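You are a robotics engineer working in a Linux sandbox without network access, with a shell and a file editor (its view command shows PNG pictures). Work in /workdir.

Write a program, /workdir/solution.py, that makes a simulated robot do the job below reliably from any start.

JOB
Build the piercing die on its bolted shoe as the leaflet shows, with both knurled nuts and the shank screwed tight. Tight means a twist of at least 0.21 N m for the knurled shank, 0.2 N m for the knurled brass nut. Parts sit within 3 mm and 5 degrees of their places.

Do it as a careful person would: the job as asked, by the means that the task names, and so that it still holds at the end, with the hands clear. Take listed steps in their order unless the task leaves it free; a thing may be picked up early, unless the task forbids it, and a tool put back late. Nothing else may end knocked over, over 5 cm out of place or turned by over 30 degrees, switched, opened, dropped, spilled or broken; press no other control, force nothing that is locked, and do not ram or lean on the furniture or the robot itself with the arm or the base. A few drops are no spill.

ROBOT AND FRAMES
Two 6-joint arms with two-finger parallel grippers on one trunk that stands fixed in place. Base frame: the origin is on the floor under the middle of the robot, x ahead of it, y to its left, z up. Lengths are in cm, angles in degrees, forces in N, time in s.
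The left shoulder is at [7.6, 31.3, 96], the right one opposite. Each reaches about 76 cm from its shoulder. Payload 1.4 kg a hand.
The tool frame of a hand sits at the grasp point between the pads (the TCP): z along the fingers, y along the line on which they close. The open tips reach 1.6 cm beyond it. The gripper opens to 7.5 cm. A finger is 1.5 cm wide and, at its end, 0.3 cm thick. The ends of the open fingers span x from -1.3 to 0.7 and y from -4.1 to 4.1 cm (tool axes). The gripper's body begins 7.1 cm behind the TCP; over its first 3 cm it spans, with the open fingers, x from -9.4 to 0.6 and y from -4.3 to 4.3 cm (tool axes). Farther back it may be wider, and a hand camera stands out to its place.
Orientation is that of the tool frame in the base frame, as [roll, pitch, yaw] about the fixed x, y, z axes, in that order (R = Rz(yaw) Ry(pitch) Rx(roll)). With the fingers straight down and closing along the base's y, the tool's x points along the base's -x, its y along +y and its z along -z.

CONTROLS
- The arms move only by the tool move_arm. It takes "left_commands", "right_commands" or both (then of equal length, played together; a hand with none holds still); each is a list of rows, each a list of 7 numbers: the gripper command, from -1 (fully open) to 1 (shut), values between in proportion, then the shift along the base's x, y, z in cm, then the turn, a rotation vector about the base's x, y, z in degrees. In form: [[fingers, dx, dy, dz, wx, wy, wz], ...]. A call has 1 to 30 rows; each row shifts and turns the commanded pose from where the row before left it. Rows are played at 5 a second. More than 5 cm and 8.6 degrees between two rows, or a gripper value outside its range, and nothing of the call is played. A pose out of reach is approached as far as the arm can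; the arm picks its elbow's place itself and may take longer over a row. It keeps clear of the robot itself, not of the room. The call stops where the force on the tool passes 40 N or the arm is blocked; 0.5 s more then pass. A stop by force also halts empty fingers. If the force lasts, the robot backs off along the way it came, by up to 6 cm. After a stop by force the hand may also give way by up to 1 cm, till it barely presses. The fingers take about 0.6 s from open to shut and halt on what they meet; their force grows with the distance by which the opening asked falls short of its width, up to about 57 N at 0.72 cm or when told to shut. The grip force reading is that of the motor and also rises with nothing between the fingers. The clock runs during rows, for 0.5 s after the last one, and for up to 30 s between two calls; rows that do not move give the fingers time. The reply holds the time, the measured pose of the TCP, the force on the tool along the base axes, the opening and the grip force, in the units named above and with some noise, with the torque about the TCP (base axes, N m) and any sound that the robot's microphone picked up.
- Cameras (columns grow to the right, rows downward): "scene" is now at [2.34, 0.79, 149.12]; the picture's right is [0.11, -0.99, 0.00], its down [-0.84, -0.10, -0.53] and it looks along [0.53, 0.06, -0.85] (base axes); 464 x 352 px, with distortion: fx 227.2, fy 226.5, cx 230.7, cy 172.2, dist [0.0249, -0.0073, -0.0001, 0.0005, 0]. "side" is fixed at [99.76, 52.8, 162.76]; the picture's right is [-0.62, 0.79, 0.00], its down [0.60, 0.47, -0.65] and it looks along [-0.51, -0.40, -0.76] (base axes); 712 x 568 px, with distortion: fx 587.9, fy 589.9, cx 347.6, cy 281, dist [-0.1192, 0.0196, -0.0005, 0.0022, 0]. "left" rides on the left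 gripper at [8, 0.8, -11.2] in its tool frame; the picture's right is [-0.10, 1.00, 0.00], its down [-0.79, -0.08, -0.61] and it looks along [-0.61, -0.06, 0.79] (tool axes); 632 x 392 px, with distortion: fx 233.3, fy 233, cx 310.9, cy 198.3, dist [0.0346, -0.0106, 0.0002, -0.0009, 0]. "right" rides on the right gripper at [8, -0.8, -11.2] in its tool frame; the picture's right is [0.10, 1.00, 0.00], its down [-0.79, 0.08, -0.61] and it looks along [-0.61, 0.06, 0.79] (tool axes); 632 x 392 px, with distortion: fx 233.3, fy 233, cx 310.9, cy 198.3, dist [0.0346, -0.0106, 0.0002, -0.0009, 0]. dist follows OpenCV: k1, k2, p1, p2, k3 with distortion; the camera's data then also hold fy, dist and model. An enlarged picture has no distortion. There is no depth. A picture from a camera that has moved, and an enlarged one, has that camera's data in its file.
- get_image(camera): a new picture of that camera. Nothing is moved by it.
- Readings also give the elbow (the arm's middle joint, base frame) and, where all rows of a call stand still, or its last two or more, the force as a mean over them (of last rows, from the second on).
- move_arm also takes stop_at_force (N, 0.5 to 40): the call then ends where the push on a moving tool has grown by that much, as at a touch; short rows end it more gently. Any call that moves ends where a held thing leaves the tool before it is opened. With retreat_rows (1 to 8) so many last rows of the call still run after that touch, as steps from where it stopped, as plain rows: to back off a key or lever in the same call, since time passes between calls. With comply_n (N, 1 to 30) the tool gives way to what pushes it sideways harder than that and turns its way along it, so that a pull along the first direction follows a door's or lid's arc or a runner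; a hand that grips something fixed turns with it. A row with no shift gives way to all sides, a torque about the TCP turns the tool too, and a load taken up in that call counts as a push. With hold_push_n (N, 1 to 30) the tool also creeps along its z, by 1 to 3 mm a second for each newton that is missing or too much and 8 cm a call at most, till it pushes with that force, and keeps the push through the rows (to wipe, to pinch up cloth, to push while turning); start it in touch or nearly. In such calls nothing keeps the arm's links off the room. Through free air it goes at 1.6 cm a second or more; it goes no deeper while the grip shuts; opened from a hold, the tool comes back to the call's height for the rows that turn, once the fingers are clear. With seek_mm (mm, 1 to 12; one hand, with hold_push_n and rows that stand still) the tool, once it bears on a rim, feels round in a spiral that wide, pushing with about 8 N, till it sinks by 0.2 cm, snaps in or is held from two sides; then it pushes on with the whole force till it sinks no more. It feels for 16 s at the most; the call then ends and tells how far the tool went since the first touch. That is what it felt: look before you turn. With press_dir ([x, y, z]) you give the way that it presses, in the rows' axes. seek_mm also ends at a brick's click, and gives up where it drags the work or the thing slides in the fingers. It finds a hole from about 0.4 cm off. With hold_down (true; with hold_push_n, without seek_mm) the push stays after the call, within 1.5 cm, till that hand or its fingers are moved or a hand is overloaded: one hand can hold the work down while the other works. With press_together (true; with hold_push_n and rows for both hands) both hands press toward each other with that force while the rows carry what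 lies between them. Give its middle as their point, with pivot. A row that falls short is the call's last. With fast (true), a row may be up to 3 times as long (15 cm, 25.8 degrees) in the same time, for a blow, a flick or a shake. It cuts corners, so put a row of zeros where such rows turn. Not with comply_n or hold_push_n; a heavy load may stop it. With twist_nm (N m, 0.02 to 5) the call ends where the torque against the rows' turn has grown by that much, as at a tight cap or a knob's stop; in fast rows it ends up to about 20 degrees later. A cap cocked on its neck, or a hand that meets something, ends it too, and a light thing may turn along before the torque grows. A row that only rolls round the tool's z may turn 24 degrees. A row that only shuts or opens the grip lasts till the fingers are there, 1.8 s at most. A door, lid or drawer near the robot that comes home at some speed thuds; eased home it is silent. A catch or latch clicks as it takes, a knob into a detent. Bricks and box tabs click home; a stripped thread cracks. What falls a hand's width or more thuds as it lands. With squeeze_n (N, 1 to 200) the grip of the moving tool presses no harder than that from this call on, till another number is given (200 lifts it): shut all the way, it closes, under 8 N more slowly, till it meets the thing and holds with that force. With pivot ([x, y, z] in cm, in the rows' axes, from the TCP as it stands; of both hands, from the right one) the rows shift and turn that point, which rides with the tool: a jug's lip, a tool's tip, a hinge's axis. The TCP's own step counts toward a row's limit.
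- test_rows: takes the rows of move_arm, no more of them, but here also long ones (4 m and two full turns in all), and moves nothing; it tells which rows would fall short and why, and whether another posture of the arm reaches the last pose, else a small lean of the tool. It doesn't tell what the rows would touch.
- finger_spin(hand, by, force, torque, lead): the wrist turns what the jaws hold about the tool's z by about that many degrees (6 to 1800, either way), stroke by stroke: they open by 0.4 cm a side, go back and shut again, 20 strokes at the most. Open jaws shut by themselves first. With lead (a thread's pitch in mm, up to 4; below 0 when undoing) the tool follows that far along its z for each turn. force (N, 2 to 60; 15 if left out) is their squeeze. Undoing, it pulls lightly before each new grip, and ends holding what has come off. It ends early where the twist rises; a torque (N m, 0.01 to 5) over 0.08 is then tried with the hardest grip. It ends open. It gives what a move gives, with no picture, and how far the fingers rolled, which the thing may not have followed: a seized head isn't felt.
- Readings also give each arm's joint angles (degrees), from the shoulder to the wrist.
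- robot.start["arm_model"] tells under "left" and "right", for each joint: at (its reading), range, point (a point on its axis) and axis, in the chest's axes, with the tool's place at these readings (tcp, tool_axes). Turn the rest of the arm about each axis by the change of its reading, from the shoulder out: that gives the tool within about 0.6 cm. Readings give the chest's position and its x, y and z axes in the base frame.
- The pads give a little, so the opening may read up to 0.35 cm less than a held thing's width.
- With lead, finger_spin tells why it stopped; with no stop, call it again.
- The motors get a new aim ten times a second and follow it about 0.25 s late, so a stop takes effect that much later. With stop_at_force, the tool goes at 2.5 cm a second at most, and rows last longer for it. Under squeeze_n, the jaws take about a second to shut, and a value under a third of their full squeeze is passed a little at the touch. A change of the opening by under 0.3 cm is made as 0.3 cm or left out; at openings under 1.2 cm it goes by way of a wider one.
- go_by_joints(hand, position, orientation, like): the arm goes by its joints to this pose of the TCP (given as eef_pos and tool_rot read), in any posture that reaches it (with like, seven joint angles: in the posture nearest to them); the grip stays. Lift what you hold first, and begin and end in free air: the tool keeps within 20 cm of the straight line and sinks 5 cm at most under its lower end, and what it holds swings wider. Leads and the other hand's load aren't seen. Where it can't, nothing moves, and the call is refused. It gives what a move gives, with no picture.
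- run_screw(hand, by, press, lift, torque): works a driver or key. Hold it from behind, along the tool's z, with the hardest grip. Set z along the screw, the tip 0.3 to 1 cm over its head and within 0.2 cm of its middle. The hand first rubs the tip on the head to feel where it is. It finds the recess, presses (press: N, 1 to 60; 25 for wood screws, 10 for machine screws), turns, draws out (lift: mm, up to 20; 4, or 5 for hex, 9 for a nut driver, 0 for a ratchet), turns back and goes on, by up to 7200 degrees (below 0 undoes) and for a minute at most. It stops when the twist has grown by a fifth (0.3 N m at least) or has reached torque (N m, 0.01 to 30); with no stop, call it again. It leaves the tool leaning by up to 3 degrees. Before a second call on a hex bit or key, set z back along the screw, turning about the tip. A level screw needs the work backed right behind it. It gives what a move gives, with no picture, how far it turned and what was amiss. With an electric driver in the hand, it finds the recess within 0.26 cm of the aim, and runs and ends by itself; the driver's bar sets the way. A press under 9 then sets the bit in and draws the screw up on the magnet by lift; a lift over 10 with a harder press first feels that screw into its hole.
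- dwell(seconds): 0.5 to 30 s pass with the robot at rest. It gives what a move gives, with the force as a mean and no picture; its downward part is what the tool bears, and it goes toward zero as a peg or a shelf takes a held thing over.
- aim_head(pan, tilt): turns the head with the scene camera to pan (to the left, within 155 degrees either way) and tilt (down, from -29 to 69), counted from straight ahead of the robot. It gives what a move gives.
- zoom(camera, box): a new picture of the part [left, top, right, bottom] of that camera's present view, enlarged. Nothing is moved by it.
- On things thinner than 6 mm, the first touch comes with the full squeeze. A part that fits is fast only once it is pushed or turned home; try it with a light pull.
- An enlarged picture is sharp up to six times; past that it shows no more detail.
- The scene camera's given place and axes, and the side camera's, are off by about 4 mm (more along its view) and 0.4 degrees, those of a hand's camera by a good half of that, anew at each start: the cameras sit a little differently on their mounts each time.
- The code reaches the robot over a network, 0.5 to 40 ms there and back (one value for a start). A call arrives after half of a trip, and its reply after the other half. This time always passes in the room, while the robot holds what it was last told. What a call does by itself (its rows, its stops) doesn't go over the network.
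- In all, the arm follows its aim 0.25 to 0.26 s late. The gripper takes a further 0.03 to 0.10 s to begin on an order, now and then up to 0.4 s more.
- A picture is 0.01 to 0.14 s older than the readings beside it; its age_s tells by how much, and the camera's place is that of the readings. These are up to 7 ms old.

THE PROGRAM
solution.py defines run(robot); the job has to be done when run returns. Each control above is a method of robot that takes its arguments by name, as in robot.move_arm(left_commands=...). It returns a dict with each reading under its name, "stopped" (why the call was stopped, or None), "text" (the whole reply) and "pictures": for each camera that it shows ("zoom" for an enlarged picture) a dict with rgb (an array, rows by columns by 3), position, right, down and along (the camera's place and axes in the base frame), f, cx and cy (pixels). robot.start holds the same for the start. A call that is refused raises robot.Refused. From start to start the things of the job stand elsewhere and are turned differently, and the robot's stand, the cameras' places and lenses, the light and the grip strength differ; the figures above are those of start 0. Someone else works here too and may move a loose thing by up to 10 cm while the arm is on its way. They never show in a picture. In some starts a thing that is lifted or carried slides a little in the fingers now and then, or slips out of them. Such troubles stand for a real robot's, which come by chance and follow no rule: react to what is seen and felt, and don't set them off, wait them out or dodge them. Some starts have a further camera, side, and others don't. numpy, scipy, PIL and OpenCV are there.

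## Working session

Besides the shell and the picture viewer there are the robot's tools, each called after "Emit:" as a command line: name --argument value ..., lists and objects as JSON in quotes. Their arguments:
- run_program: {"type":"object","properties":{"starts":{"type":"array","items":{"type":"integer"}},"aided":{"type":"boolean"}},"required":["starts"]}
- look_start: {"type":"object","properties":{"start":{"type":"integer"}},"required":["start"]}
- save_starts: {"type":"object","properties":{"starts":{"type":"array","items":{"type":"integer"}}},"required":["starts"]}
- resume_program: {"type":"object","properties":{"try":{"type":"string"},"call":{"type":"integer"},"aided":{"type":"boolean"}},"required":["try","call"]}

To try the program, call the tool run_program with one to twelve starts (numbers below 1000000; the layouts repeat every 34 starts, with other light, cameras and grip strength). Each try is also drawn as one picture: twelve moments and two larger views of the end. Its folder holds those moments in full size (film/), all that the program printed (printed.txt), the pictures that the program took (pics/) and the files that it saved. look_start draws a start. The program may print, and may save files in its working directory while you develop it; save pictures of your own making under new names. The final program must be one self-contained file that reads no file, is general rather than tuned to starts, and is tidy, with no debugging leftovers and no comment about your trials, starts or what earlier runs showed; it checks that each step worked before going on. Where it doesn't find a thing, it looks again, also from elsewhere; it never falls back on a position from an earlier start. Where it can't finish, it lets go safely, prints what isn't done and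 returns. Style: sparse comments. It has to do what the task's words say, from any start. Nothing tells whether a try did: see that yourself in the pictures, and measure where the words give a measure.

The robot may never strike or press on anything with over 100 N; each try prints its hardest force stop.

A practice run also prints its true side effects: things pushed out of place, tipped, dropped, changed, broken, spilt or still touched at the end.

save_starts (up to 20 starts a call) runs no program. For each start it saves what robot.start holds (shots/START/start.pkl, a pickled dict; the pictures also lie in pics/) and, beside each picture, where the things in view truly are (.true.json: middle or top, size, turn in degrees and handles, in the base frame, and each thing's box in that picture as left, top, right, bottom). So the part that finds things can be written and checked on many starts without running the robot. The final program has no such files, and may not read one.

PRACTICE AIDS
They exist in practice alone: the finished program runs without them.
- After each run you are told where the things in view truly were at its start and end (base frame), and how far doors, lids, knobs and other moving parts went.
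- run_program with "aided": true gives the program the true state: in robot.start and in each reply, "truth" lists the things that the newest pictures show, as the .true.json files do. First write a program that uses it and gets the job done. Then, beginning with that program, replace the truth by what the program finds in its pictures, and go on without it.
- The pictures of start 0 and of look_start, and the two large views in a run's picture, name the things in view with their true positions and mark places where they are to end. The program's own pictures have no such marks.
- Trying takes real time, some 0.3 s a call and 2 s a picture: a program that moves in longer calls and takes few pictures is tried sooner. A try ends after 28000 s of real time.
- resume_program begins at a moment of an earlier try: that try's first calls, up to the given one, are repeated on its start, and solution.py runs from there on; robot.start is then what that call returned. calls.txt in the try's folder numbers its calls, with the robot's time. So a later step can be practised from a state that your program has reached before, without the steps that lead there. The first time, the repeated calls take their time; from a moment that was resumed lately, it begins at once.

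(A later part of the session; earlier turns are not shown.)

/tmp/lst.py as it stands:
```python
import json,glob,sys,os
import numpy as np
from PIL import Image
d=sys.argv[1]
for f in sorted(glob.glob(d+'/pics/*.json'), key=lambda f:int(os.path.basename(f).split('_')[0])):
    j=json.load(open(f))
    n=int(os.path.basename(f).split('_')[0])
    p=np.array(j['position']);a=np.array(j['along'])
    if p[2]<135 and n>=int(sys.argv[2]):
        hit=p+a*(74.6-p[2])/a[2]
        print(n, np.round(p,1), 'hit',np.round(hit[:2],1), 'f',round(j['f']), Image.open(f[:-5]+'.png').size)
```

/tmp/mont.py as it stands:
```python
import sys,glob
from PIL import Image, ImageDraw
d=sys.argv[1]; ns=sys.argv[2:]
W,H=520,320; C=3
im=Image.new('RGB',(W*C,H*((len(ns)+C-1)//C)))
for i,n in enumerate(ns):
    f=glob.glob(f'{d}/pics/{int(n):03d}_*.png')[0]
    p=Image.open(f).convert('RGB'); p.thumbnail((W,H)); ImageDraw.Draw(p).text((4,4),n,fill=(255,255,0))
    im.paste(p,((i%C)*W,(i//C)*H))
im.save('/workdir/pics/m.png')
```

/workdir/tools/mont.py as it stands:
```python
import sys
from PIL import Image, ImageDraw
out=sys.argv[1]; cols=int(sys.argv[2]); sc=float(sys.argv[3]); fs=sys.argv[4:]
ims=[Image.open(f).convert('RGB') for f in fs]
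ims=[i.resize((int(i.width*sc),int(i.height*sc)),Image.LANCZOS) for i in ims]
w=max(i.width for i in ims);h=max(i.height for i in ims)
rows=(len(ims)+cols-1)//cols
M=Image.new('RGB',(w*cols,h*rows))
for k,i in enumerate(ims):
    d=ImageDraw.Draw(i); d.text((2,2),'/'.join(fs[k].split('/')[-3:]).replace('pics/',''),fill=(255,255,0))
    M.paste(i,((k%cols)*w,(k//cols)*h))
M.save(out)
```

View /workdir/pics/m.png

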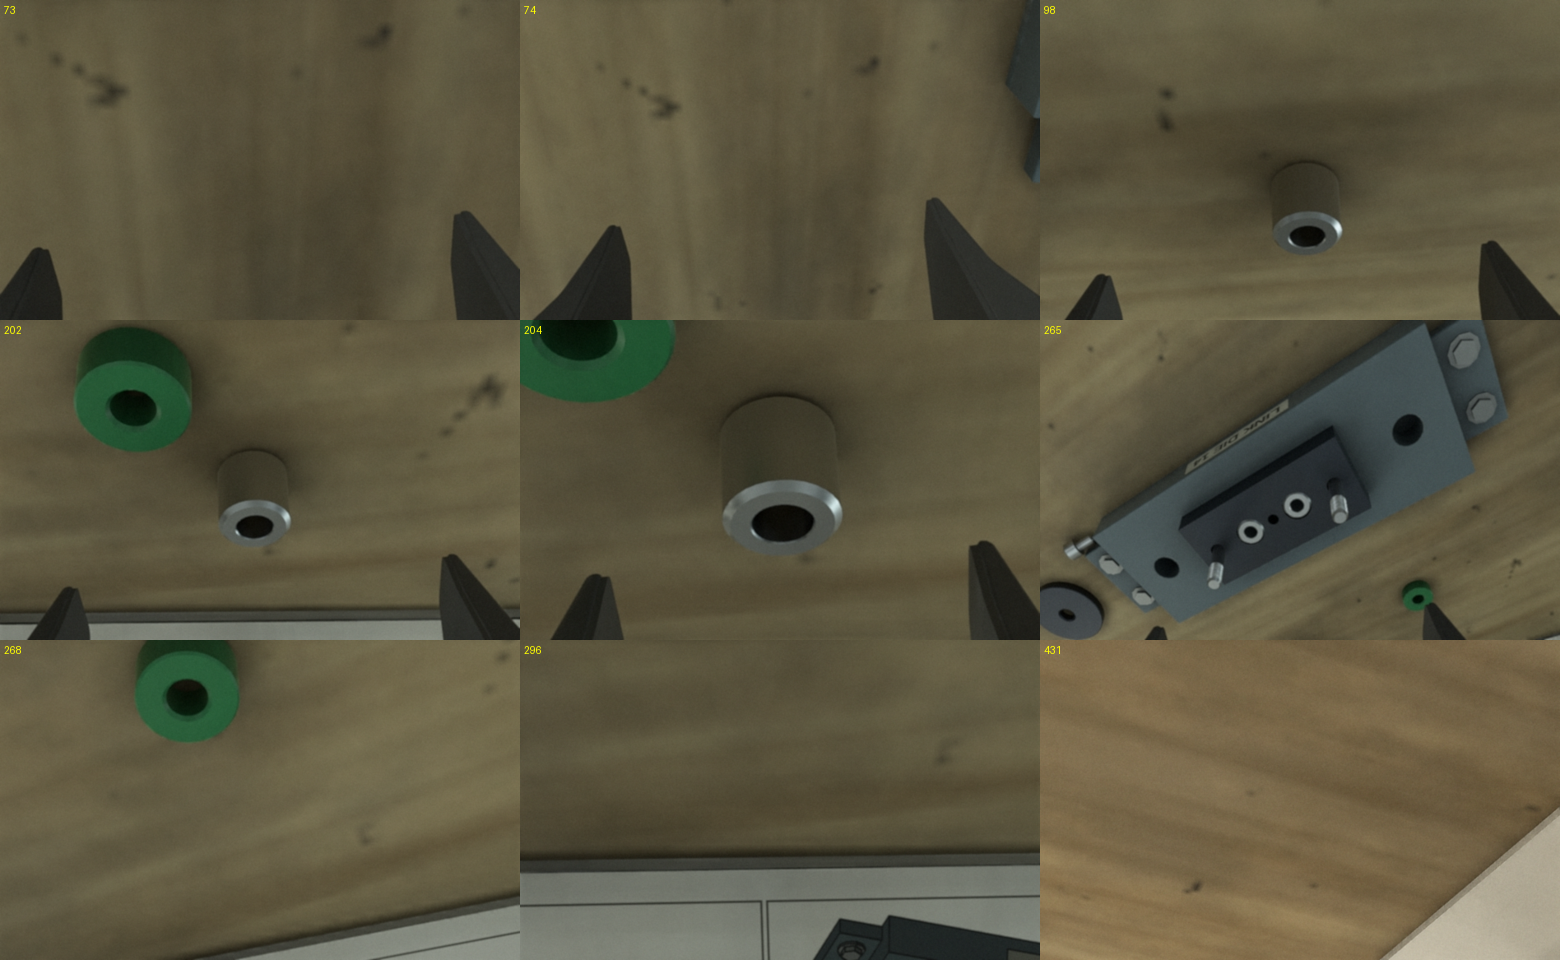

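```bash
cd /workdir; cat src/f_plan.py; python3 /tmp/lst.py runs/030_start95 0 | tail -60
```

```text
# ---------------------------------------------------------------- planning

MARGINS = (0, .2, .4, .6, 1., 1.6, 2.4)
TIGHTNESS = np.array([np.inf, 10, 5, 2.5, 1.3, .5, .15, 0])
EYE = np.array([8, 0, -11.2])
DETOUR = 3.5
STROKE_STEP, KNURL_TIP = 4, .45

# One carry: the part is taken at the pose `start`, with the tool at `grasp` in its frame, and brought to the pose `end`.
Carry = namedtuple('Carry', 'cost arm grasp start end final')


def spaced(a, b, step):
    return np.linspace(a, b, int((b - a) / step) + 2)


@lru_cache
def hand_cloud(opening):
    """Points on the hand, its camera and the wrist (tool frame), and the room that each should keep beneath it."""
    points = []
    for z in (1.6, 1.2, .6, -.2, -1.3, -2.3, -3.3, -4.2, -5, -5.8):
        xs = spaced(Finger.back(z) + .05, .6, .5 if z > 0 else 1.1)
        points += [(x, side * (opening / 2 + u), z) for x in xs for u in (0, Finger.thickness(z)) for side in (1, -1)]
    half = max(4.6, opening / 2 + 3.2)
    points += [(x, y, -6.1) for x in spaced(-9.8, 1, 1.4) for y in spaced(-half, half, 1.4)]
    points += [(x, y, -8.8) for x in (-9.8, 1) for y in spaced(-half, half, 1.4)]
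    points += [(x, y, z) for x, z in ((3, -12), (5, -11.5), (7, -10.3), (8.5, -10.3), (9.6, -11.5), (9.6, -13.5)) for y in (-2, 0, 2)]
    points += [(7.5 * np.cos(a) - 4.4, 7.5 * np.sin(a), z) for a in np.arange(0, 6.2, .4) for z in (-15, -22)]
    points = np.array(points)
    return points, .02 + .055 * (TIP - points[:, 2])


def placed(T, P):
    return P @ np.swapaxes(T[..., :3, :3], -1, -2) + T[..., None, :3, 3]


class Room:
    """Height maps of the things on the table, widened by each margin, and a side from which hands should come by choice."""

    def __init__(self, bodies, favour=np.zeros(3)):
        heights, self.favour = relief(bodies), favour
        (x0, x1), (y0, y1) = cells(np.array([[-10, -41], [16.8, 41]]))
        heights[x0:x1, y0:y1] = 92
        self.maps = [cv2.dilate(heights, disc(margin / CELL)) for margin in MARGINS]

    def gap(self, P, margin=-1):
        return P[..., 2] - self.maps[margin][cells(P)]

    def clearance(self, T, opening):
        """How many of the margins the hand keeps in each of the poses T."""
        cloud, sink = hand_cloud(round(opening, 1))
        kept = np.zeros(len(T), int)
        for first in range(0, len(T), 500):
            rows = np.arange(first, min(first + 500, len(T)))
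            P = placed(T[rows], cloud)
            at, z = np.ravel_multi_index(cells(P), CELLS), P[..., 2] - sink
            for k in reversed(range(len(MARGINS))):
                free = (z > self.maps[k].take(at)).all(1)
                kept[rows[free]] = k + 1
                rows, at, z = rows[~free], at[~free], z[~free]
        return kept

    def tightness(self, first, last):
        """The cost of the narrowest place on straight ways of the shut hand."""
        return TIGHTNESS[np.min([self.clearance(T, 0) for T in np.linspace(first, last, 6)], 0)]

    def hidden(self, T, point):
        """The share of the way from a point to the hand's camera that is barred."""
        way = placed(T, EYE[None]) - point
        return (self.gap(point + np.linspace(.12, .95, 17)[:, None] * way, 1) < 0).mean(-1)


def upright_grasp(tip, tilt):
    """A hold from above on a part's axis, with the lowest corner of the fingers at a height."""
    cross, sine = np.clip(tilt / 45, -.3, .42), np.sin(np.radians(tilt))
    height = tip + max((.6 - cross) * sine, -(.55 + cross) * sine)
    return frame(height * Z) @ hinge(1, -tilt) @ DOWN @ frame((-cross, 0, -TIP))


def cross_grasp(shape, tilt):
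    """A hold on a turned part that lies on its side."""
    grip = shape.grip
    height = max((grip.low + grip.high) / 2, grip.high - 1.3)
    bite = min(.5, apply(shape.lying, height * Z)[2] - .35)
    # The fingers keep off the end on which the part may stand.
    spare = .25 + abs(turn(Y * tilt)[2]) @ (.65, 0, bite)
    height = max(height, spare) if abs(tilt) < 90 else min(height, shape.high[2] - spare)
    return frame(height * Z) @ hinge(1, -tilt) @ DOWN @ frame((.1 * bite, 0, bite - TIP))


def grasps_of(shape, fallen):
    grasps = [upright_grasp(shape.grip.tip, tilt) for tilt in range(-30, 51, 5)]
    # The camera has to see past the block to the end of the shoe, and both ends of the holder.
    if shape is BLOCK:
        grasps = [shifted(G, -2 * X) for G in grasps]
    if shape is HOLDER:
        grasps = [hinge(2, yaw) @ G for yaw in range(45, 136, 15) for G in grasps]
    if fallen:
        grasps += [cross_grasp(shape, side * tilt) for tilt in np.arange(35, 146, 2.5) for side in (1, -1)]
    cloud, sink = hand_cloud(round(shape.grip.width + 1.2, 1))
    body = Shape('', [Round([(0, shape.grip.width / 2), (shape.high[2], shape.grip.width / 2)])]) if shape.round else shape
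    return np.array([G for G in grasps if (body.distance(apply(G, cloud)) > sink).all()])


def equivalents(shape, pose, rolls=(0,)):
    """The poses that look like this one and in which the fingers close level, or rolled by so much around a lying part."""
    if not shape.round:
        return pose @ hinge(2, np.array([0, 180]))
    if is_lying(pose):
        level = frame(pose[:3, 3], turn(Z * heading(pose[:3, 2])) @ turn(Y * angle(Z, pose[:3, 2])))
        poses = level @ hinge(2, np.add.outer([0, 180], rolls).ravel())
    else:
        plumb = frame(pose[:3, 3], None if pose[2, 2] > 0 else turn(180 * Y))
        poses = (plumb if abs(pose[2, 2]) > .995 else pose) @ hinge(2, np.arange(0, 360, 12))
    if shape in REVERSIBLE:
        poses = np.concatenate([poses, poses @ frame(shape.high[2] * Z) @ hinge(1, 180)])
        poses = poses[poses[:, 2, 2] > -.6]
    return poses


def strain(arm, T, rise=0.0, bend=52):
    """How hard it is for an arm to take the poses T and to rise from them. It is unsteady with less than a certain bend."""
    low, high = arm.joints_for(T), arm.joints_for(shifted(T, rise * Z))
    left = np.minimum(slack(low), slack(high))
    return np.where(left > 0, 3 * np.maximum(1 - left / 10, 0) ** 2 + (np.maximum(bend - low[..., 2], 0) / 9) ** 2, np.inf)


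class Station:
    """A place where a part is taken or set down, with the cost of each arm and grasp there."""

    def __init__(self, room, arms, grasps, poses, opening, rise=5, easy_tilt=30, bend=52, extra=0.0, sight=None):
        self.poses = poses
        T = poses[:, None] @ grasps
        tilt = np.degrees(np.arccos(np.clip(-T[..., 2, 2], -1, 1)))
        cost = np.where(tilt < 62, (tilt / easy_tilt) ** 2, np.inf) + (T[..., 2, 1] / .3) ** 2 + np.reshape(extra, (-1, 1))
        cost = np.array([cost + norm(room.favour) - T[..., :3, 0] @ room.favour + strain(arm, T, rise, bend) for arm in arms])
        some = np.isfinite(cost).any(0)
        T = T[some]
        sight = T[:, None, :3, 3] + T[:, None, :3, 2] if sight is None else sight
        cost[:, some] += TIGHTNESS[room.clearance(T, min(opening, WIDEST))] + np.minimum(12 * room.hidden(shifted(T, 2 * Z), sight), 3)
        self.cost, self.best = cost.min(1), cost.argmin(1)

    def choice(self, other=0.0):
        """The least cost together with other costs, the numbers of its arm and grasp, and the part's pose."""
        total = self.cost + other
        k, g = np.unravel_index(total.argmin(), total.shape)
        return total[k, g], k, g, self.poses[self.best[k, g]]


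def free_spots(room, corners, start):
    """Open places on the table: the best of each strip in front of the robot, and one near the part."""
    P = np.stack(np.meshgrid(np.arange(26, 48, 1.), np.arange(-50, 51, 1.), TABLE + .3), -1).reshape(-1, 3)
    reach = cv2.distanceTransform((room.maps[0] < TABLE + .1).astype(np.uint8), cv2.DIST_L2, 5)[cells(P)] * CELL
    reach = np.minimum(reach, [inland(corners, p) - 2 for p in P])
    merit = np.minimum(reach, 11) - .03 * abs(P[:, 0] - 38) - .01 * norm(P - start)
    picks = [np.argmax(np.where(abs(P[:, 1] - y) <= 8, merit, -99)) for y in (-40, -24, -8, 8, 24, 40)]
    return [P[k] - .3 * Z for k in picks if reach[k] > 2.5]


def relay_stations(room, corners, arms, body, grasps, fallen):
    shape, stations, opening = body.shape, [], body.shape.grip.width + 1.2
    for spot in free_spots(room, corners, body.middle):
        rests = [shifted(rest, spot) for rest in ([flat(0, 0, 0, yaw) for yaw in range(0, 180, 15)] if not shape.round else [
            flat(0, 0, 0, yaw) @ shape.lying for yaw in range(0, 360, 30)] if fallen else [])]
        for rest in rests:
            P = apply(rest, shape.skin[:200])
            if room.maps[4][cells(P)].max() < TABLE + .1 and min(inland(corners, p) for p in P[:20]) > 3:
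                stations.append(Station(room, arms, grasps, equivalents(shape, rest), opening))
        if shape.round:
            leans = [0] + ([8, -8, 16, -16] if fallen and shape not in UNSTEADY else [])
            poses = [equivalents(shape, frame(spot + Z * shape.high[0] * np.sin(np.radians(abs(lean))))) @ hinge(1, lean) for lean in leans]
            extra = np.repeat(np.square(leans) / 100, len(poses[0])) + 15 * (shape in UNSTEADY)
            stations.append(Station(room, arms, grasps, np.concatenate(poses), opening, extra=extra))
    return stations


def start_station(room, arms, body, grasps):
    return Station(room, arms, grasps, equivalents(body.shape, body.pose, (0, -7, 7, -14, 14, -21, 21)), body.shape.grip.width + 1.2)


def plan_carry(room, corners, arms, body, goal=None, fallen=False):
    """The first carry of the cheapest way to bring a part to a goal station, or else to any open place."""
    fallen = body.shape.round and (fallen or body.axis[2] < .6)
    grasps = grasps_of(body.shape, fallen)
    start, end = start_station(room, arms, body, grasps), goal(grasps) if goal else None
    if np.isinf(start.cost.min()):
        return None

    def link(a, b, rest=0.0):
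        cost, k, g, pose = a.choice(b.cost)
        return Carry(cost + rest, arms[k], grasps[g], pose, b.poses[b.best[k, g]], b is end)

    options = [link(start, end)] if end else []
    if not end or options[0].cost > start.cost.min() + end.cost.min() + DETOUR:
        relays = relay_stations(room, corners, arms, body, grasps, fallen)
        rests = np.array([DETOUR + link(relay, end).cost if end else 0.0 for relay in relays])
        if end and relays:
            costs = np.array([relay.cost.ravel() for relay in relays])
            hops = np.array([(costs + cost).min(1) for cost in costs]) + DETOUR
            for _ in range(2):
                rests = np.minimum(rests, (hops + rests).min(1))
        options += [link(start, relay, rest) for relay, rest in zip(relays, rests)]
    best = min(options, key=lambda carry: carry.cost, default=None)
    if body.shape in UNSTEADY and not fallen and (not best or best.cost > 15):
        return plan_carry(room, corners, arms, body, goal, True)
    return best if best and np.isfinite(best.cost) else None


def pushed(body, point, way):
    """The poses through which a part slides while a point of it is pushed along a way."""
    poses, point, step, spread = [body.pose], apply(inv(body.pose), point), way / 6, body.shape.radius ** 2 / 3.5
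    for _ in range(6):
        middle = apply(poses[-1], body.shape.middle)
        lever = (apply(poses[-1], point) - middle) * (1, 1, 0)
        shift = (spread * step + lever * (lever @ step)) / (spread + lever @ lever)
        poses.append(nudged(poses[-1], np.r_[shift, np.degrees(np.cross(lever, shift)) / spread], middle))
    return np.array(poses)


def finger_tip_poses(arm, point, leans=(0, 15, 30, 45, 53)):
    """Poses with the tips of the shut fingers at a point."""
    toward = flat(*point, heading(point - base_of(arm.side)))
    T = np.array([toward @ hinge(1, -lean) @ hinge(2, roll) @ DOWN @ frame(-TIP * Z) for lean in leans for roll in range(-90, 91, 45)])
    T[:, 2, 3] += point[2] - placed(T, hand_cloud(0)[0])[..., 2].min(1)
    return T


def plan_nudge(room, arms, points, out, top, marks):
    """The arm and the pose with which shut fingers stand just off an upright face, near one of some points, and see some marks."""
    options, hand = [], Body(hand_shape(0), np.eye(4))
    for arm in arms:
        for point in points:
            T = finger_tip_poses(arm, point)
            P = placed(T, hand_cloud(0)[0])
            T[:, :3, 3] += np.outer(.6 - np.where(P[..., 2] < top + .4, (P - point) @ out, 9).min(1), out)
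            cost = strain(arm, T, 4, 58) + strain(arm, shifted(T, -2 * out)) + 10 * (1 + T[:, 2, 2]) + 2 * arm.parked
            cost += TIGHTNESS[room.clearance(T, 0)] + TIGHTNESS[room.clearance(shifted(T, 2 * Z - .8 * out), 0)]
            cost += [12 * np.mean(~arm.lens.inside(arm.lens.project(M)) | hand.hides(M, arm.lens.eye, .1)) for M in placed(inv(T), marks)]
            options.append((cost.min() + .3 * norm(point - points[0]), arm, T[cost.argmin()]))
    best = min(options, key=lambda option: option[0])
    return best[1:] if np.isfinite(best[0]) else None


def plan_shove(room, full_room, corners, arms, body):
    """The arm, and the first and last pose of its shut fingers, that push a part to where it is easiest to take."""
    P, grasps, options = body.points(), grasps_of(body.shape, body.axis[2] < .6), []
    floor = P[:, 2].min()
    for way in hinge(2, np.arange(0, 360, 30))[:, :3, 0]:
        aside = (P - body.middle) @ np.cross(Z, way)
        for share in (0,) if body.shape.round and not is_lying(body.pose) else (-.65, 0, .65):
            row = P[abs(aside - share * aside.max()) < .4]
            point = row[(row @ way).argmin()] * (1, 1, 0) + floor * Z
            for length in (3.5, 6):
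                slid = pushed(body, point, way * length)
                swept = placed(slid, body.shape.skin[:100]).reshape(-1, 3)
                crowded = np.mean(room.maps[0][cells(swept)] > floor + .3)
                if crowded > .03 or min(inland(corners, p) for p in swept[-20:]) < 2:
                    continue
                after = min(start_station(room, arms, Body(body.shape, slid[-1]), grasps).cost.min(), 20 + nearness(arms, slid[-1]))
                for arm in arms:
                    T = finger_tip_poses(arm, point + .3 * Z)
                    first = np.concatenate([shifted(T, -way * back) for back in (1.3, 2.2)])
                    last = np.tile(shifted(T, way * (length - .7)), (2, 1, 1))
                    cost = strain(arm, first, 3) + strain(arm, last, 3) + 4 * (1 + first[:, 2, 2])
                    if np.isfinite(cost).any():
                        cost += TIGHTNESS[full_room.clearance(first, 0)] + 2 * room.tightness(first, last)
                        options.append((cost.min() + after + 200 * crowded + .1 * length - 2 * way @ room.favour, arm, first[cost.argmin()], last[cost.argmin()]))
    # A far part is raked in if no push makes it takeable, or if it might roll farther off.
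    if nearness(arms, body.pose) > 24:
        cost = 0 if body.shape.round and is_lying(body.pose) else 20 + nearness(arms, body.pose)
        options += [(cost, *rake) for rake in rakes(room, arms, body)]
    best = min(options, key=lambda option: option[0], default=[np.inf])
    return best[1:] if np.isfinite(best[0]) else None


def rakes(room, arms, body):
    """Arms and poses with which shut fingers reach as far as they can over the top of a part, and draw it nearer."""
    centre, alone = apply(body.pose, body.shape.centre), Room([body])
    for arm in arms:
        out = unit((centre - base_of(arm.side)) * (1, 1, 0))
        first = np.concatenate([finger_tip_poses(arm, centre + beyond * out, (45, 53, 60, 64)) for beyond in np.arange(0, 4.1, .25)])
        first[:, 2, 3] += np.maximum(-alone.gap(placed(first, hand_cloud(0)[0]), 0).min(1), 0)
        last = shifted(first, -5 * out)
        cost = strain(arm, first, 3) + 10 * placed(first, TIP * Z[None])[:, 0, 2] + 3 * room.tightness(first, last)
        if np.isfinite(cost).any():
            yield arm, first[cost.argmin()], last[cost.argmin()]


def nearness(arms, pose):
    return min(abs(norm((pose[:3, 3] - base_of(arm.side))[:2]) - 40) for arm in arms)


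def lifted(arm, q, level, inward=0.0):
    """The joints with the tool raised to a level: straight up as far as they reach, then by the shoulder."""
    T = arm.pose_at(q)
    out = (T[:3, 3] - base_of(arm.side)) * (1, 1, 0)
    way = Z * max(level - T[2, 3], 0) - unit(out) * np.clip(norm(out) - 35, 0, inward)
    for step in arm.joints_for(np.array([shifted(T, way * share) for share in np.linspace(.1, 1, 10)])):
        if slack(step) < min(slack(q), 0) - .5:
            break
        q = step
    return q - np.eye(6)[1] * np.degrees(max(level - arm.pose_at(q)[2, 3], 0) / norm(out))


def route(room, arm, goal, opening):
    """Corners in joint space of the lowest way to a goal on which the hand and its load stay well clear."""
    cloud, sink = hand_cloud(round(opening, 1))
    if arm.held:
        load = apply(arm.in_hand, arm.held.shape.skin[:200])
        cloud, sink = np.vstack([cloud, load]), np.r_[sink, np.zeros(len(load))]
    options = []
    lowest = min(arm.pose[2, 3], arm.pose_at(goal)[2, 3])
    for inward in (0, 10):
        for level in np.arange(lowest, 109, 2.):
            corners = [arm.q, lifted(arm, arm.q, level, inward), lifted(arm, goal, level, inward), goal]
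            across = np.linspace(*corners[1:3], int(abs(corners[2] - corners[1]).max() / 2.5) + 2)
            ends = np.vstack([np.linspace(*corners[:2], 5), np.linspace(*corners[2:], 5)])
            lack = max(2 - (room.gap(placed(arm.pose_at(across), cloud)) - sink).min(), 0)
            lack += max(-(room.gap(placed(arm.pose_at(ends), cloud), 2) - sink).min(), 0)
            options.append((round(lack, 1), len(options), corners))
            if lack == 0:
                return corners
    return min(options)[2]


def seat_station(room, arms, seat, pose, grasps):
    poses = equivalents(seat.shape, shifted(pose, seat.drop * Z))
    rise = seat.entry - seat.z - seat.drop + 2
    station = Station(room, arms, grasps, poses, seat.shape.grip.width + .7, rise, 24, 64, sight=pose[:3, 3] + Z * (seat.entry - seat.z + .5))
    # The foot of a long part is hidden from a camera right above it.
    slant = np.degrees(np.arccos(unit(placed(grasps, EYE[None])[:, 0])[:, 2]))
    station.cost += (np.maximum(20 - slant, 0) / 5) ** 2 * (seat.shape in (PILLAR, PUNCH))
    return station


def viewpoints(room, arm, point, distances, slant=38):
    """Joints from which a hand's camera looks at a point, so many degrees off the fingers' way: one for each of three sides."""
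    found, sight = [], turn(-Y * slant) @ Z
    for spin in np.array([-55, 0, 55]) * arm.side:
        poses = np.array([flat(*point, heading(point - base_of(arm.side)) + spin) @ hinge(1, -tilt) @ DOWN @ frame(-EYE - far * sight)
                          for far in distances for tilt in (-10, 0, 10, 20, 30)])
        joints = arm.joints_for(poses)
        fine = (slack(joints) > 5) & (poses[:, 2, 3] > TABLE + 11) & (room.clearance(shifted(poses, -3 * Z), WIDEST) > 6)
        found += list(joints[fine][:1])
    return found


def stroke_poses(room, arm, place, opening):
    """The best clockwise run of tool poses around an upright part, with its merit."""
    options = []
    for tilt in range(15, 46, 5):
        yaws = heading(place - base_of(arm.side)) + np.arange(120, -121, -STROKE_STEP)
        poses = frame(place) @ hinge(2, yaws) @ upright_grasp(KNURL_TIP, tilt)
        joints = arm.joints_for(poses)
        fine = (slack(joints) > 1) & (room.clearance(poses, opening) > 0)
        for bend in (55, 45, 35):
            run = max(np.split(np.arange(len(fine)), np.flatnonzero(~fine | (joints[:, 2] < bend))), key=len)[1:]
            options.append((len(run) - tilt / 4 + .8 * bend - 99 * (len(run) < 12), poses[run]))
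    return max(options, key=lambda option: option[0])
795 [ 53.8   5.1 102.2] hit [56.1 13.1] f 1337 (632, 389)
796 [ 53.8   5.1 102.2] hit [56.1 13.1] f 680 (632, 389)
801 [ 54.1   5.1 100.7] hit [56.  12.5] f 738 (632, 389)
804 [ 27.2 -37.9  85.5] hit [49.  -8.4] f 437 (632, 389)
806 [ 27.4 -37.8  84.1] hit [ 45.7 -13.2] f 464 (632, 389)
812 [ 46.7 -10.   95.9] hit [105.2  56. ] f 411 (632, 389)
815 [46.5 -9.6 93.2] hit [100.1  51.6] f 413 (632, 389)
823 [46.5 -9.6 92.2] hit [85.4 35.2] f 415 (632, 389)
825 [46.6 -9.6 92.8] hit [88.4 38.5] f 415 (632, 389)
831 [46.2 -9.8 93.2] hit [86.5 36.4] f 416 (632, 389)
832 [46.2 -9.9 93.2] hit [86.6 36.6] f 416 (632, 389)
838 [ 45.  -10.7  94.2] hit [77.3 26.7] f 427 (632, 389)
841 [56.4 40.1 86.9] hit [ 72.9 -23. ] f 638 (632, 389)
843 [56.2 39.6 85. ] hit [ 69.7 -13.8] f 830 (632, 389)
850 [54.1 12.1 94.5] hit [ 57.6 -88.6] f 947 (632, 389)
851 [54.1 12.1 94.5] hit [ 57.6 -88.6] f 479 (632, 389)
853 [54.3 11.8 94.8] hit [ 58. -87.] f 901 (632, 389)
854 [54.3 11.8 94.8] hit [ 58. -87.] f 477 (632, 389)
860 [54.2 11.8 94.7] hit [ 61.9 -88.6] f 910 (632, 389)
861 [54.2 11.8 94.7] hit [ 61.9 -88.6] f 477 (632, 389)
867 [54.1 12.  94.4] hit [ 61.6 -86.8] f 960 (632, 389)
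868 [54.1 12.  94.4] hit [ 61.6 -86.8] f 477 (632, 389)
877 [54.5 11.3 92.2] hit [ 58.1 -73.4] f 428 (632, 389)
879 [44.2 30.7 86.3] hit [175.6  20.1] f 605 (632, 389)
881 [43.9 31.1 83.9] hit [156.7  22.9] f 820 (632, 389)
887 [54.1 15.5 93.4] hit [  61.3 -172. ] f 841 (632, 389)
888 [54.1 15.5 93.4] hit [  61.3 -171.8] f 469 (632, 389)
890 [54.4 15.8 93.3] hit [  63.9 -200.3] f 822 (632, 389)
891 [54.4 15.8 93.3] hit [  63.9 -200. ] f 468 (632, 389)
897 [54.5 15.7 92.9] hit [  62.3 -190. ] f 863 (632, 389)
898 [54.5 15.7 92.9] hit [  62.3 -189.9] f 468 (632, 389)
900 [54.4 15.7 92.8] hit [  63.3 -189.3] f 864 (632, 389)
901 [54.4 15.7 92.8] hit [  63.3 -189.4] f 468 (632, 389)
912 [54.3 15.6 89.8] hit [  61.9 -149.5] f 398 (632, 389)
915 [ 30.6 -52.5  83.4] hit [ 59.  -50.4] f 724 (632, 389)
917 [ 30.8 -52.7  81.2] hit [ 53.1 -51.2] f 1145 (632, 389)
924 [43.2 -6.  95.4] hit [104.   25.6] f 1269 (632, 389)
925 [43.2 -6.  95.4] hit [104.   25.6] f 452 (632, 389)
927 [43.  -5.7 94. ] hit [105.1  26. ] f 1393 (632, 389)
928 [43.  -5.7 94. ] hit [105.1  26. ] f 451 (632, 389)
934 [43.2 -5.8 92.9] hit [98.5 22.1] f 445 (632, 389)
962 [ 51.2 -35.5  97.2] hit [107.5 -36.5] f 1398 (632, 389)
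988 [ 49.  -35.4  96.8] hit [103.3 -37.4] f 1398 (632, 389)
1014 [ 50.9 -36.5  93.2] hit [ 95.4 -38.2] f 1228 (632, 389)
1040 [ 67.7 -43.5  94.6] hit [ 71.2 -35.9] f 767 (632, 389)
1042 [ 68.3 -42.8  91.6] hit [ 71.4 -36.3] f 934 (632, 389)
1070 [ 67.6 -42.8  94.9] hit [ 71.9 -36. ] f 774 (632, 389)
1072 [ 67.7 -42.   91.9] hit [ 71.2 -36.4] f 948 (632, 389)
1099 [ 68.  -43.   94.5] hit [ 72.  -35.7] f 757 (632, 389)
1101 [ 68.  -42.8  91.6] hit [ 71.4 -36.4] f 937 (632, 389)
1131 [ 67.5 -43.4  94.8] hit [ 71.8 -35.9] f 775 (632, 389)
1133 [ 68.1 -42.4  91.4] hit [ 71.3 -36. ] f 914 (632, 389)
1161 [ 46.5 -36.6  98. ] hit [104.9 -39.3] f 540 (632, 389)
1183 [ 39.8 -35.8 101.8] hit [ 82.6 -37.6] f 548 (632, 389)
1205 [ 37.2 -35.3 104.6] hit [ 70.3 -36.4] f 561 (632, 389)
1207 [ 52.4 -40.9  84.3] hit [ 86.  -63.1] f 673 (632, 389)
1208 [ 52.4 -40.9  84.3] hit [ 86.  -63.1] f 544 (632, 389)
1230 [ 44.9 -43.1 101.8] hit [ 88.1 -52.2] f 547 (632, 389)
1252 [ 37.6 -40.6 102. ] hit [ 80.2 -49.4] f 550 (632, 389)
1297 [ 37.8 -40.5 102.1] hit [ 80.7 -50.1] f 550 (632, 389)
```

View /workdir/runs/030_start95/film.png

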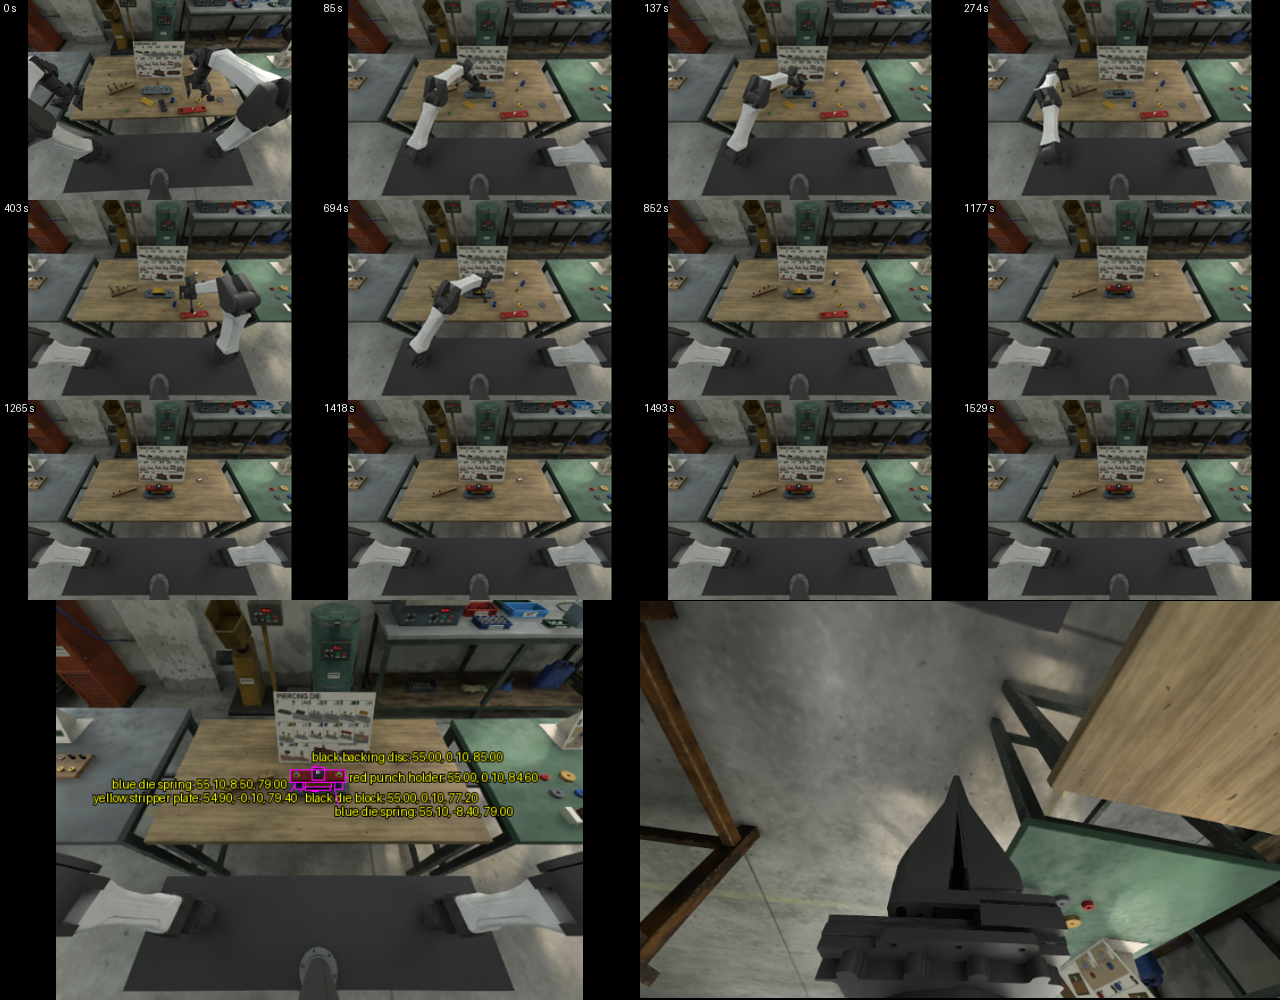

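```bash
cd /workdir; python3 /tmp/mont.py runs/030_start95 962 988 1014 1040 1042 1072 1101 1133 1161 1183 1207 1230; cat src/e_arm.py
```

```text
# ---------------------------------------------------------------- the arms

# Joints: azimuth, shoulder, elbow, wrist pitch, wrist yaw, roll.
LIMITS = np.array([[-140, -84, 22, -86, -86, -116], [140, 114, 171, 86, 86, 116]], float)
OVERRUN = np.array([4, 2, 6, 1.5, 1.5, 1.5])
PLAY = np.array([.28, 1.15, .42, .45, .5, .42])
LASH = np.array([.16, 0, 0, 0, .09, .05])
FLEX = np.array([.05, .07, .02, 0, 0, 0])
SCATTER = np.array([.08, .2, .25, .15, .12, .12])
BIAS = .35
# The robot's own solution for a pose is vague along this way of the joints, the more the straighter the elbow.
VAGUE = np.array([0, .06, .11, .07, 0, 0])
STIFFNESS = np.array([80, 80, 80, 10, 10, 10])
DOWN = frame(R=np.diag([-1., 1, -1]))
TOOL = frame((-4.4, 0, -16.63)) @ DOWN
UPPER, FORE = 26.4, np.array([24.5, 0, 6])
WIDEST, TIP = 7.5, 1.6
FINGER_RIMS = Shape('fingers', [Lines([[(x, side * (WIDEST / 2 + y), z) for x, y, z in line] for side in (1, -1) for line in (
    ((.65, .353, 1.1), (.65, .719, -1)), ((.65, .973, -1.7), (.65, 2.014, -4.2)), ((-1.6, .031, .5), (-4.35, .221, -2.5)))])])


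class Trouble(Exception):
    """A step did not work out."""


def base_of(side):
    return np.array([6., 30 * side, 96])


def forward(side, q):
    a, s, e, w, v, r = np.moveaxis(q, -1, 0)
    return (frame(base_of(side)) @ hinge(2, a) @ frame(2 * X) @ hinge(1, s) @ frame(UPPER * Z) @ hinge(1, e - 90)
            @ frame(FORE) @ hinge(1, w - 90) @ frame(-7.4 * Z) @ hinge(0, v) @ hinge(2, r) @ TOOL)


def inverse(side, T):
    """Joint angles for tool poses; the elbow is straight for those out of reach."""
    W = T @ inv(TOOL)
    x, y, z = np.moveaxis(W[..., :3, 3] - base_of(side), -1, 0)
    a = np.arctan2(y, x)
    M = hinge(2, -np.degrees(a)) @ W
    pitch = np.arctan2(M[..., 0, 2], M[..., 2, 2])
    x, z, fore = np.hypot(x, y) - 2 + 7.4 * np.sin(pitch), z + 7.4 * np.cos(pitch), norm(FORE)
    bend = np.arccos(np.clip((x * x + z * z - UPPER ** 2 - fore ** 2) / (2 * UPPER * fore), -1, 1))
    s = np.arctan2(x, z) - np.arctan2(fore * np.sin(bend), UPPER + fore * np.cos(bend))
    e = bend + np.arctan2(FORE[2], FORE[0])
    return np.degrees(np.stack([a, s, e, pitch - s - e + np.pi, -np.arcsin(np.clip(M[..., 1, 2], -1, 1)),
                                np.arctan2(M[..., 1, 0], M[..., 1, 1])], -1))


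def slack(q):
    return np.minimum(q - LIMITS[0], LIMITS[1] - q).min(-1)


def jacobian(side, q, point=np.zeros(3)):
    T = forward(side, q + .01 * np.eye(7, 6))
    return np.array([difference(T[6], moved, point) for moved in T[:6]]).T / .01


def eased(rows):
    """Shares of a way after each of about so many rows, starting and ending gently."""
    steps = np.ones(int(np.ceil(rows)) + (rows > 1))
    steps[[0, -1]] = .5
    if rows > 4:
        steps = np.r_[steps[:-1], .7, .35, .15]
    return np.cumsum(steps) / steps.sum()


def hand_shape(opening):
    return Shape('hand', [Finger(1, opening), Finger(-1, opening), Slab(10.4, max(8.8, opening + 6), -8.8, -6.1, x=-4.4)])


class Arm:
    """One arm, with estimates of its joints' play, of how its readings err, and of the pose of what it holds."""

    def __init__(self, robot, name):
        self.robot, self.name, self.side = robot, name, 1 if name == 'left' else -1
        self.home = np.array([82. * self.side, 0, 100, 80, 0, 0])
        # The error: offsets of the six joints, a shift of the base, and a shift and turn that hold only nearby.
        self.error = np.zeros(15)
        self.nearby = leeway(.35, .45)
        self.doubt = block_diag(np.eye(6) * 1.5 ** 2, np.diag([1, 1, .1]), self.nearby)
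        self.held = self.in_hand = self.q = self.command = self.lag = None
        self.fingers, self.load, self.gears, self.strays = -1.0, 0.0, np.zeros(6), 0
        # A joint comes to rest at its command plus its bias and sag, short by its play.
        # The doubt is about the commanded pose (a shift, and a turn in the tool's axes), the bias and the play.
        self.bias, self.play = np.zeros(6), PLAY.copy()
        self.joint_doubt = block_diag(leeway(.1, .3), np.eye(6) * BIAS ** 2, np.diag(.15 * PLAY) ** 2)
        self.read(robot.start)
        self.lens = View(robot.start['pictures'][name])
        self.lens.pose = self.mount = inv(forward(self.side, self.motors)) @ self.lens.pose

    def read(self, reply):
        R = Rotation.from_euler('xyz', reply[self.name + '_tool_rot'], degrees=True).as_matrix()
        self.motors = inverse(self.side, frame(reply[self.name + '_eef_pos'], R))
        self.halted = self.command is not None and bool(reply['stopped'] or 'out of reach' in reply['text'])
        if self.halted or self.command is None:
            self.command = self.motors
            self.joint_doubt[:6, :6] += leeway(.5, 2) * self.halted
        self.gears = np.clip(self.gears, self.motors - LASH, self.motors + LASH)
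        q = self.gears - FLEX * np.clip(self.command - self.motors, -5, 5)
        if self.q is not None:
            moved = difference(forward(self.side, self.q), forward(self.side, q))
            keep = np.r_[np.ones(9), np.full(6, np.exp(-norm(moved[:3]) / 60 - norm(moved[3:]) / 150))]
            self.error *= keep
            self.doubt *= np.outer(keep, keep)
            self.doubt[9:, 9:] += self.nearby * (1 - keep[-1] ** 2)
        self.q, self.opening, self.reply = q, reply[self.name + '_gripper_width'], reply
        self.bring_along()

    def bring_along(self):
        if self.held:
            self.held.pose = self.pose @ self.in_hand

    def pose_at(self, q):
        T = forward(self.side, q + self.error[:6])
        T[..., :3, 3] += self.error[6:9] + self.error[9:12]
        T[..., :3, :3] = turn(self.error[12:]) @ T[..., :3, :3]
        return T

    def joints_for(self, T):
        T = shifted(T, -self.error[6:9] - self.error[9:12])
        T[..., :3, :3] = turn(-self.error[12:]) @ T[..., :3, :3]
        return inverse(self.side, T) - self.error[:6]

    @property
    def pose(self):
        return self.pose_at(self.q)

    @property
    def adrift(self):
        return np.trace(self.joint_doubt[3:6, 3:6]) > 3

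    @property
    def parked(self):
        return abs(self.q - self.home).max() < 8

    # ------------------------------------------------------------ seeing

    def error_map(self):
        return np.c_[jacobian(self.side, self.q + self.error[:6]), np.eye(6, 3), np.eye(6)]

    def hand(self, *views):
        """The hand as a body that a fit may move, and with it its views and what it holds."""
        H = self.error_map()
        hand = Body(hand_shape(self.opening), self.pose, [*views, *filter(None, [self.held])])
        return hand.loosen(H @ self.doubt @ H.T + leeway(.05, .1), np.zeros(3))

    def learn(self, hand):
        gain = self.doubt @ self.error_map().T @ np.linalg.inv(hand.give)
        self.error += gain @ offset(hand)
        self.doubt -= gain @ (hand.give - hand.spread) @ gain.T
        self.error[9:] += difference(self.pose, hand.pose)
        self.bring_along()

    def picture(self, points, margin):
        """An enlarged view that takes in some points and a margin (cm) around them."""
        points = apply(inv(self.pose), points)
        uv, pad = self.lens.project(points), margin * self.lens.f / norm(points - self.lens.eye)[:, None]
        low, high = (np.clip(v, 0, self.lens.size) for v in ((uv - pad).min(0), (uv + pad).max(0)))
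        size = self.lens.size * np.clip(((high - low) / self.lens.size).max(), 1 / 6, .9)
        corner = np.clip((low + high - size) / 2, 0, self.lens.size - size)
        view = View(self.robot.zoom(camera=self.name, box=np.r_[corner, corner + size].round(1).tolist())['pictures']['zoom'])
        view.pose = self.pose @ self.mount
        return view

    def find_fingers(self):
        """Measures where the camera sits, from the outline of the open fingers."""
        view = self.picture(apply(self.pose, FINGER_RIMS.solids[0].lines.reshape(-1, 3)), .6)
        fingers = Body(FINGER_RIMS, self.pose).loosen(leeway(.25, 0))
        if lock_on(view, [fingers]) < .55:
            return False
        refine([view], [fingers], (), (2, 1.5))
        self.lens.pose = self.mount = shifted(self.mount, -apply(inv(self.pose), fingers.position))
        return True

    # ------------------------------------------------------------ moving

    def rows_to(self, command, fast=False):
        command = np.clip(command, LIMITS[0] - OVERRUN, LIMITS[1] + OVERRUN)
        d, self.command = difference(forward(self.side, self.command), forward(self.side, command)), command
        parts = int(max(norm(d[:3]) / 4.9, norm(d[3:]) / 8.5) / (3 if fast else 1)) + 1
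        return [[self.fingers, *(d / parts).tolist()]] * parts

    def send(self, rows, fast=False):
        for k in range(0, len(rows), 30):
            self.read(self.robot.move_arm(**{self.name + '_commands': rows[k:k + 30]}, fast=fast))
            if self.held and self.opening < .25:
                name, self.held, self.load = self.held.name, None, 0.0
                raise Trouble(f'the {name} slipped out of the fingers')
            if self.halted:
                return False
        return True

    def sag(self, q):
        if not self.load:
            return np.zeros(6)
        rise = jacobian(self.side, q, apply(self.in_hand, self.held.shape.centre))[2] / 100
        return -np.degrees(np.degrees(rise) * self.load / STIFFNESS)

    def follow(self, path, touching=False, opening=None, fast=False):
        """Leads the joints along a path, each aimed ahead by its play, after the fingers if an opening is given."""
        rows, start, last, way = [], self.q, self.q, np.zeros(6)
        rest = before = self.motors
        if opening is not None:
            rows = self.finger_rows(opening)
        for q in path:
            going = abs(q - last) > .3 * SCATTER
            way, last = np.where(going, np.sign(q - last), way), np.where(going, q, last)
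            lead = self.play * way - self.bias - self.sag(q)
            self.gears = np.where(going, q + FLEX * lead, self.gears)
            rest = np.where(going, self.gears + LASH * way, rest)
            rows += self.rows_to(rest + lead, fast)
        self.gears = self.gears - 2 * LASH * way * (abs(last - start) > 1)
        expected, bends = self.command - lead, np.array([start, *path])[-9:, 2]
        # After a move with a nearly straight elbow, the hand takes a while to come to where it is read.
        if not touching and bends.min() < 37 and np.ptp(bends) > 5:
            rows += [[self.fingers] + [0.] * 6] * 8
        if not self.send(rows, fast):
            return False
        crept = np.sign(self.motors - before) * (way == 0) * (abs(self.motors - before) > 1.2 * SCATTER)
        self.lag = expected - self.play * crept - self.motors
        self.fade_bias(min(.02 + .01 * abs(self.q - start).max(), .3))
        if not touching and not fast and (way + crept).any():
            self.learn_play(way + crept)
            self.mind_obstacle()
        note('      move', way.astype(int), 'lag', self.lag, 'bias', self.bias, 'play', self.play, 'e %.0f' % self.q[2], 'shift', getattr(self, 'shifts', ''), crept.astype(int) if crept.any() else '')  # dev
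        return True

    def fade_bias(self, drift):
        keep = np.repeat([1, np.sqrt(1 - (drift / BIAS) ** 2), 1], 6)
        self.bias *= keep[6]
        self.joint_doubt *= np.outer(keep, keep)
        self.joint_doubt[6:12, 6:12] += np.eye(6) * drift ** 2

    def learn_play(self, way):
        """Corrects the commanded pose, the bias and the play by the lag of the joints that have moved."""
        T, moved = forward(self.side, self.command), way != 0
        shift = np.linalg.lstsq(jacobian(self.side, self.motors + self.lag / 2), block_diag(np.eye(3), T[:3, :3]), rcond=None)[0]
        H, lag = np.c_[shift, np.eye(6), -np.diag(way)][moved], self.lag[moved]
        P = self.joint_doubt + block_diag(leeway(.02, .05), np.zeros((6, 6)), np.diag(.01 * PLAY * moved) ** 2)
        scatter = np.diag(np.hypot(SCATTER, VAGUE / np.sin(np.radians(max(self.q[2], 20) - 14) / 2))[moved]) ** 2
        surprise = lag @ np.linalg.solve(H @ P @ H.T + scatter, lag) / len(lag)
        gain = P @ H.T @ np.linalg.inv(H @ P @ H.T + scatter * max(surprise / 3, 1))
        change, self.joint_doubt = -gain @ lag, P - gain @ H @ P
        self.command = inverse(self.side, shifted(T, change[:3]) @ frame(R=turn(change[3:6])))
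        self.bias, self.play = self.bias + change[6:12], np.clip(self.play + change[12:], .4 * PLAY, 2 * PLAY)
        self.shifts = getattr(self, 'shifts', 0) + change[:6]  # dev

    def mind_obstacle(self):
        """Gives up where move after move ends far from its aim, rather than press on."""
        miss = jacobian(self.side, self.motors)[:3] @ self.lag
        self.strays = self.strays + 1 if norm(miss) > 1.8 else 0
        if self.strays > 2:
            self.strays = 0
            self.joint_doubt[:6, :6] += leeway(1, 3)
            raise Trouble('the hand has run against something')

    def bear(self, load):
        before = self.sag(self.q)
        self.load = load
        self.joint_doubt[6:12, 6:12] += np.diag(.3 * (self.sag(self.q) - before)) ** 2

    def sweep(self, corners):
        """The path along straight lines in joint space."""
        path = []
        for a, b in zip(corners, corners[1:]):
            T = forward(self.side, np.linspace(a, b, 5))
            steps = np.array([difference(A, B) for A, B in zip(T, T[1:])])
            rows = 4 * max(norm(steps[:, :3]).max() / 4.3, norm(steps[:, 3:]).max() / 7.6)
            path += list(a + np.outer(eased(rows), b - a)) if rows > .01 else []
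        return path or [corners[-1]]

    def line(self, goal, pace, point=np.zeros(3)):
        """The path that takes a point of the tool straight to where it is in the goal pose."""
        d, pivot = difference(self.pose, goal, point), apply(self.pose, point)
        shares = eased(max(norm(d[:3]) / pace, norm(d[3:]) / 7, .5))
        path = self.joints_for(np.array([nudged(self.pose, d * share, pivot) for share in shares]))
        if slack(path[-1]) < -3.5:
            raise Trouble('out of reach')
        return path

    def glide(self, goal, pace=1.5, touching=False):
        return self.follow(self.line(goal, pace), touching)

    def trim(self, goal, weights, point=np.zeros(3), tries=3):
        """Corrects the pose with those joints that promise the least weighted miss, till that miss is below one."""
        for _ in range(tries):
            miss = weights @ difference(self.pose, goal, point)
            if norm(miss) < 1:
                break
            J = weights @ jacobian(self.side, self.q + self.error[:6], point)
            plans = []
            for code in range(64):
                used = J * (code >> np.arange(6) & 1)
                step = np.linalg.solve(used.T @ used + .05 * np.eye(6), used.T @ miss)
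                plans.append((norm(miss - used @ step) ** 2 + .6 * np.sum((used * SCATTER) ** 2), code, step))
            _, code, step = min(plans)
            if not code:
                break
            if not self.follow(self.sweep([self.q, self.q + step])):
                return False
        return True

    def shoulder_way(self, q, point):
        """How the shoulder turns, and how the pose changes at a point of the tool, for each cm that this point rises by it."""
        way = jacobian(self.side, q + self.error[:6], point)[:, 1]
        return np.eye(6)[1] / way[2], way / way[2]

    def dip(self, depth, point, touching=True):
        """Lowers a point of the tool by the shoulder alone, whose arc does not stray as a straight way does."""
        step = -depth * self.shoulder_way(self.q, point)[0]
        return self.follow(self.q + np.outer(eased(abs(depth) / .5), step), touching)

    def set_opening(self, opening):
        """The opening that the next move brings about."""
        self.fingers = float(np.clip(1 - 2 * opening / WIDEST, -1, 1))

    def finger_rows(self, opening):
        """Rows that take any strain off the joints, so that they do not creep, and then set the fingers."""
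        rows = self.rows_to(self.motors - self.bias - self.sag(self.q))
        self.set_opening(opening)
        return rows + [[self.fingers] + [0.] * 6]

    def work_fingers(self, opening):
        self.send(self.finger_rows(opening))

    def twist(self, path, opening, fast):
        """Follows a clockwise path. Tells the torque (N m) that the roll joint's lag shows at its end, or None if it was stopped."""
        if self.follow([*path[2:-2:5 if fast else 2], path[-1]], True, opening, fast):
            return -np.radians(self.lag[5]) * STIFFNESS[5]
```

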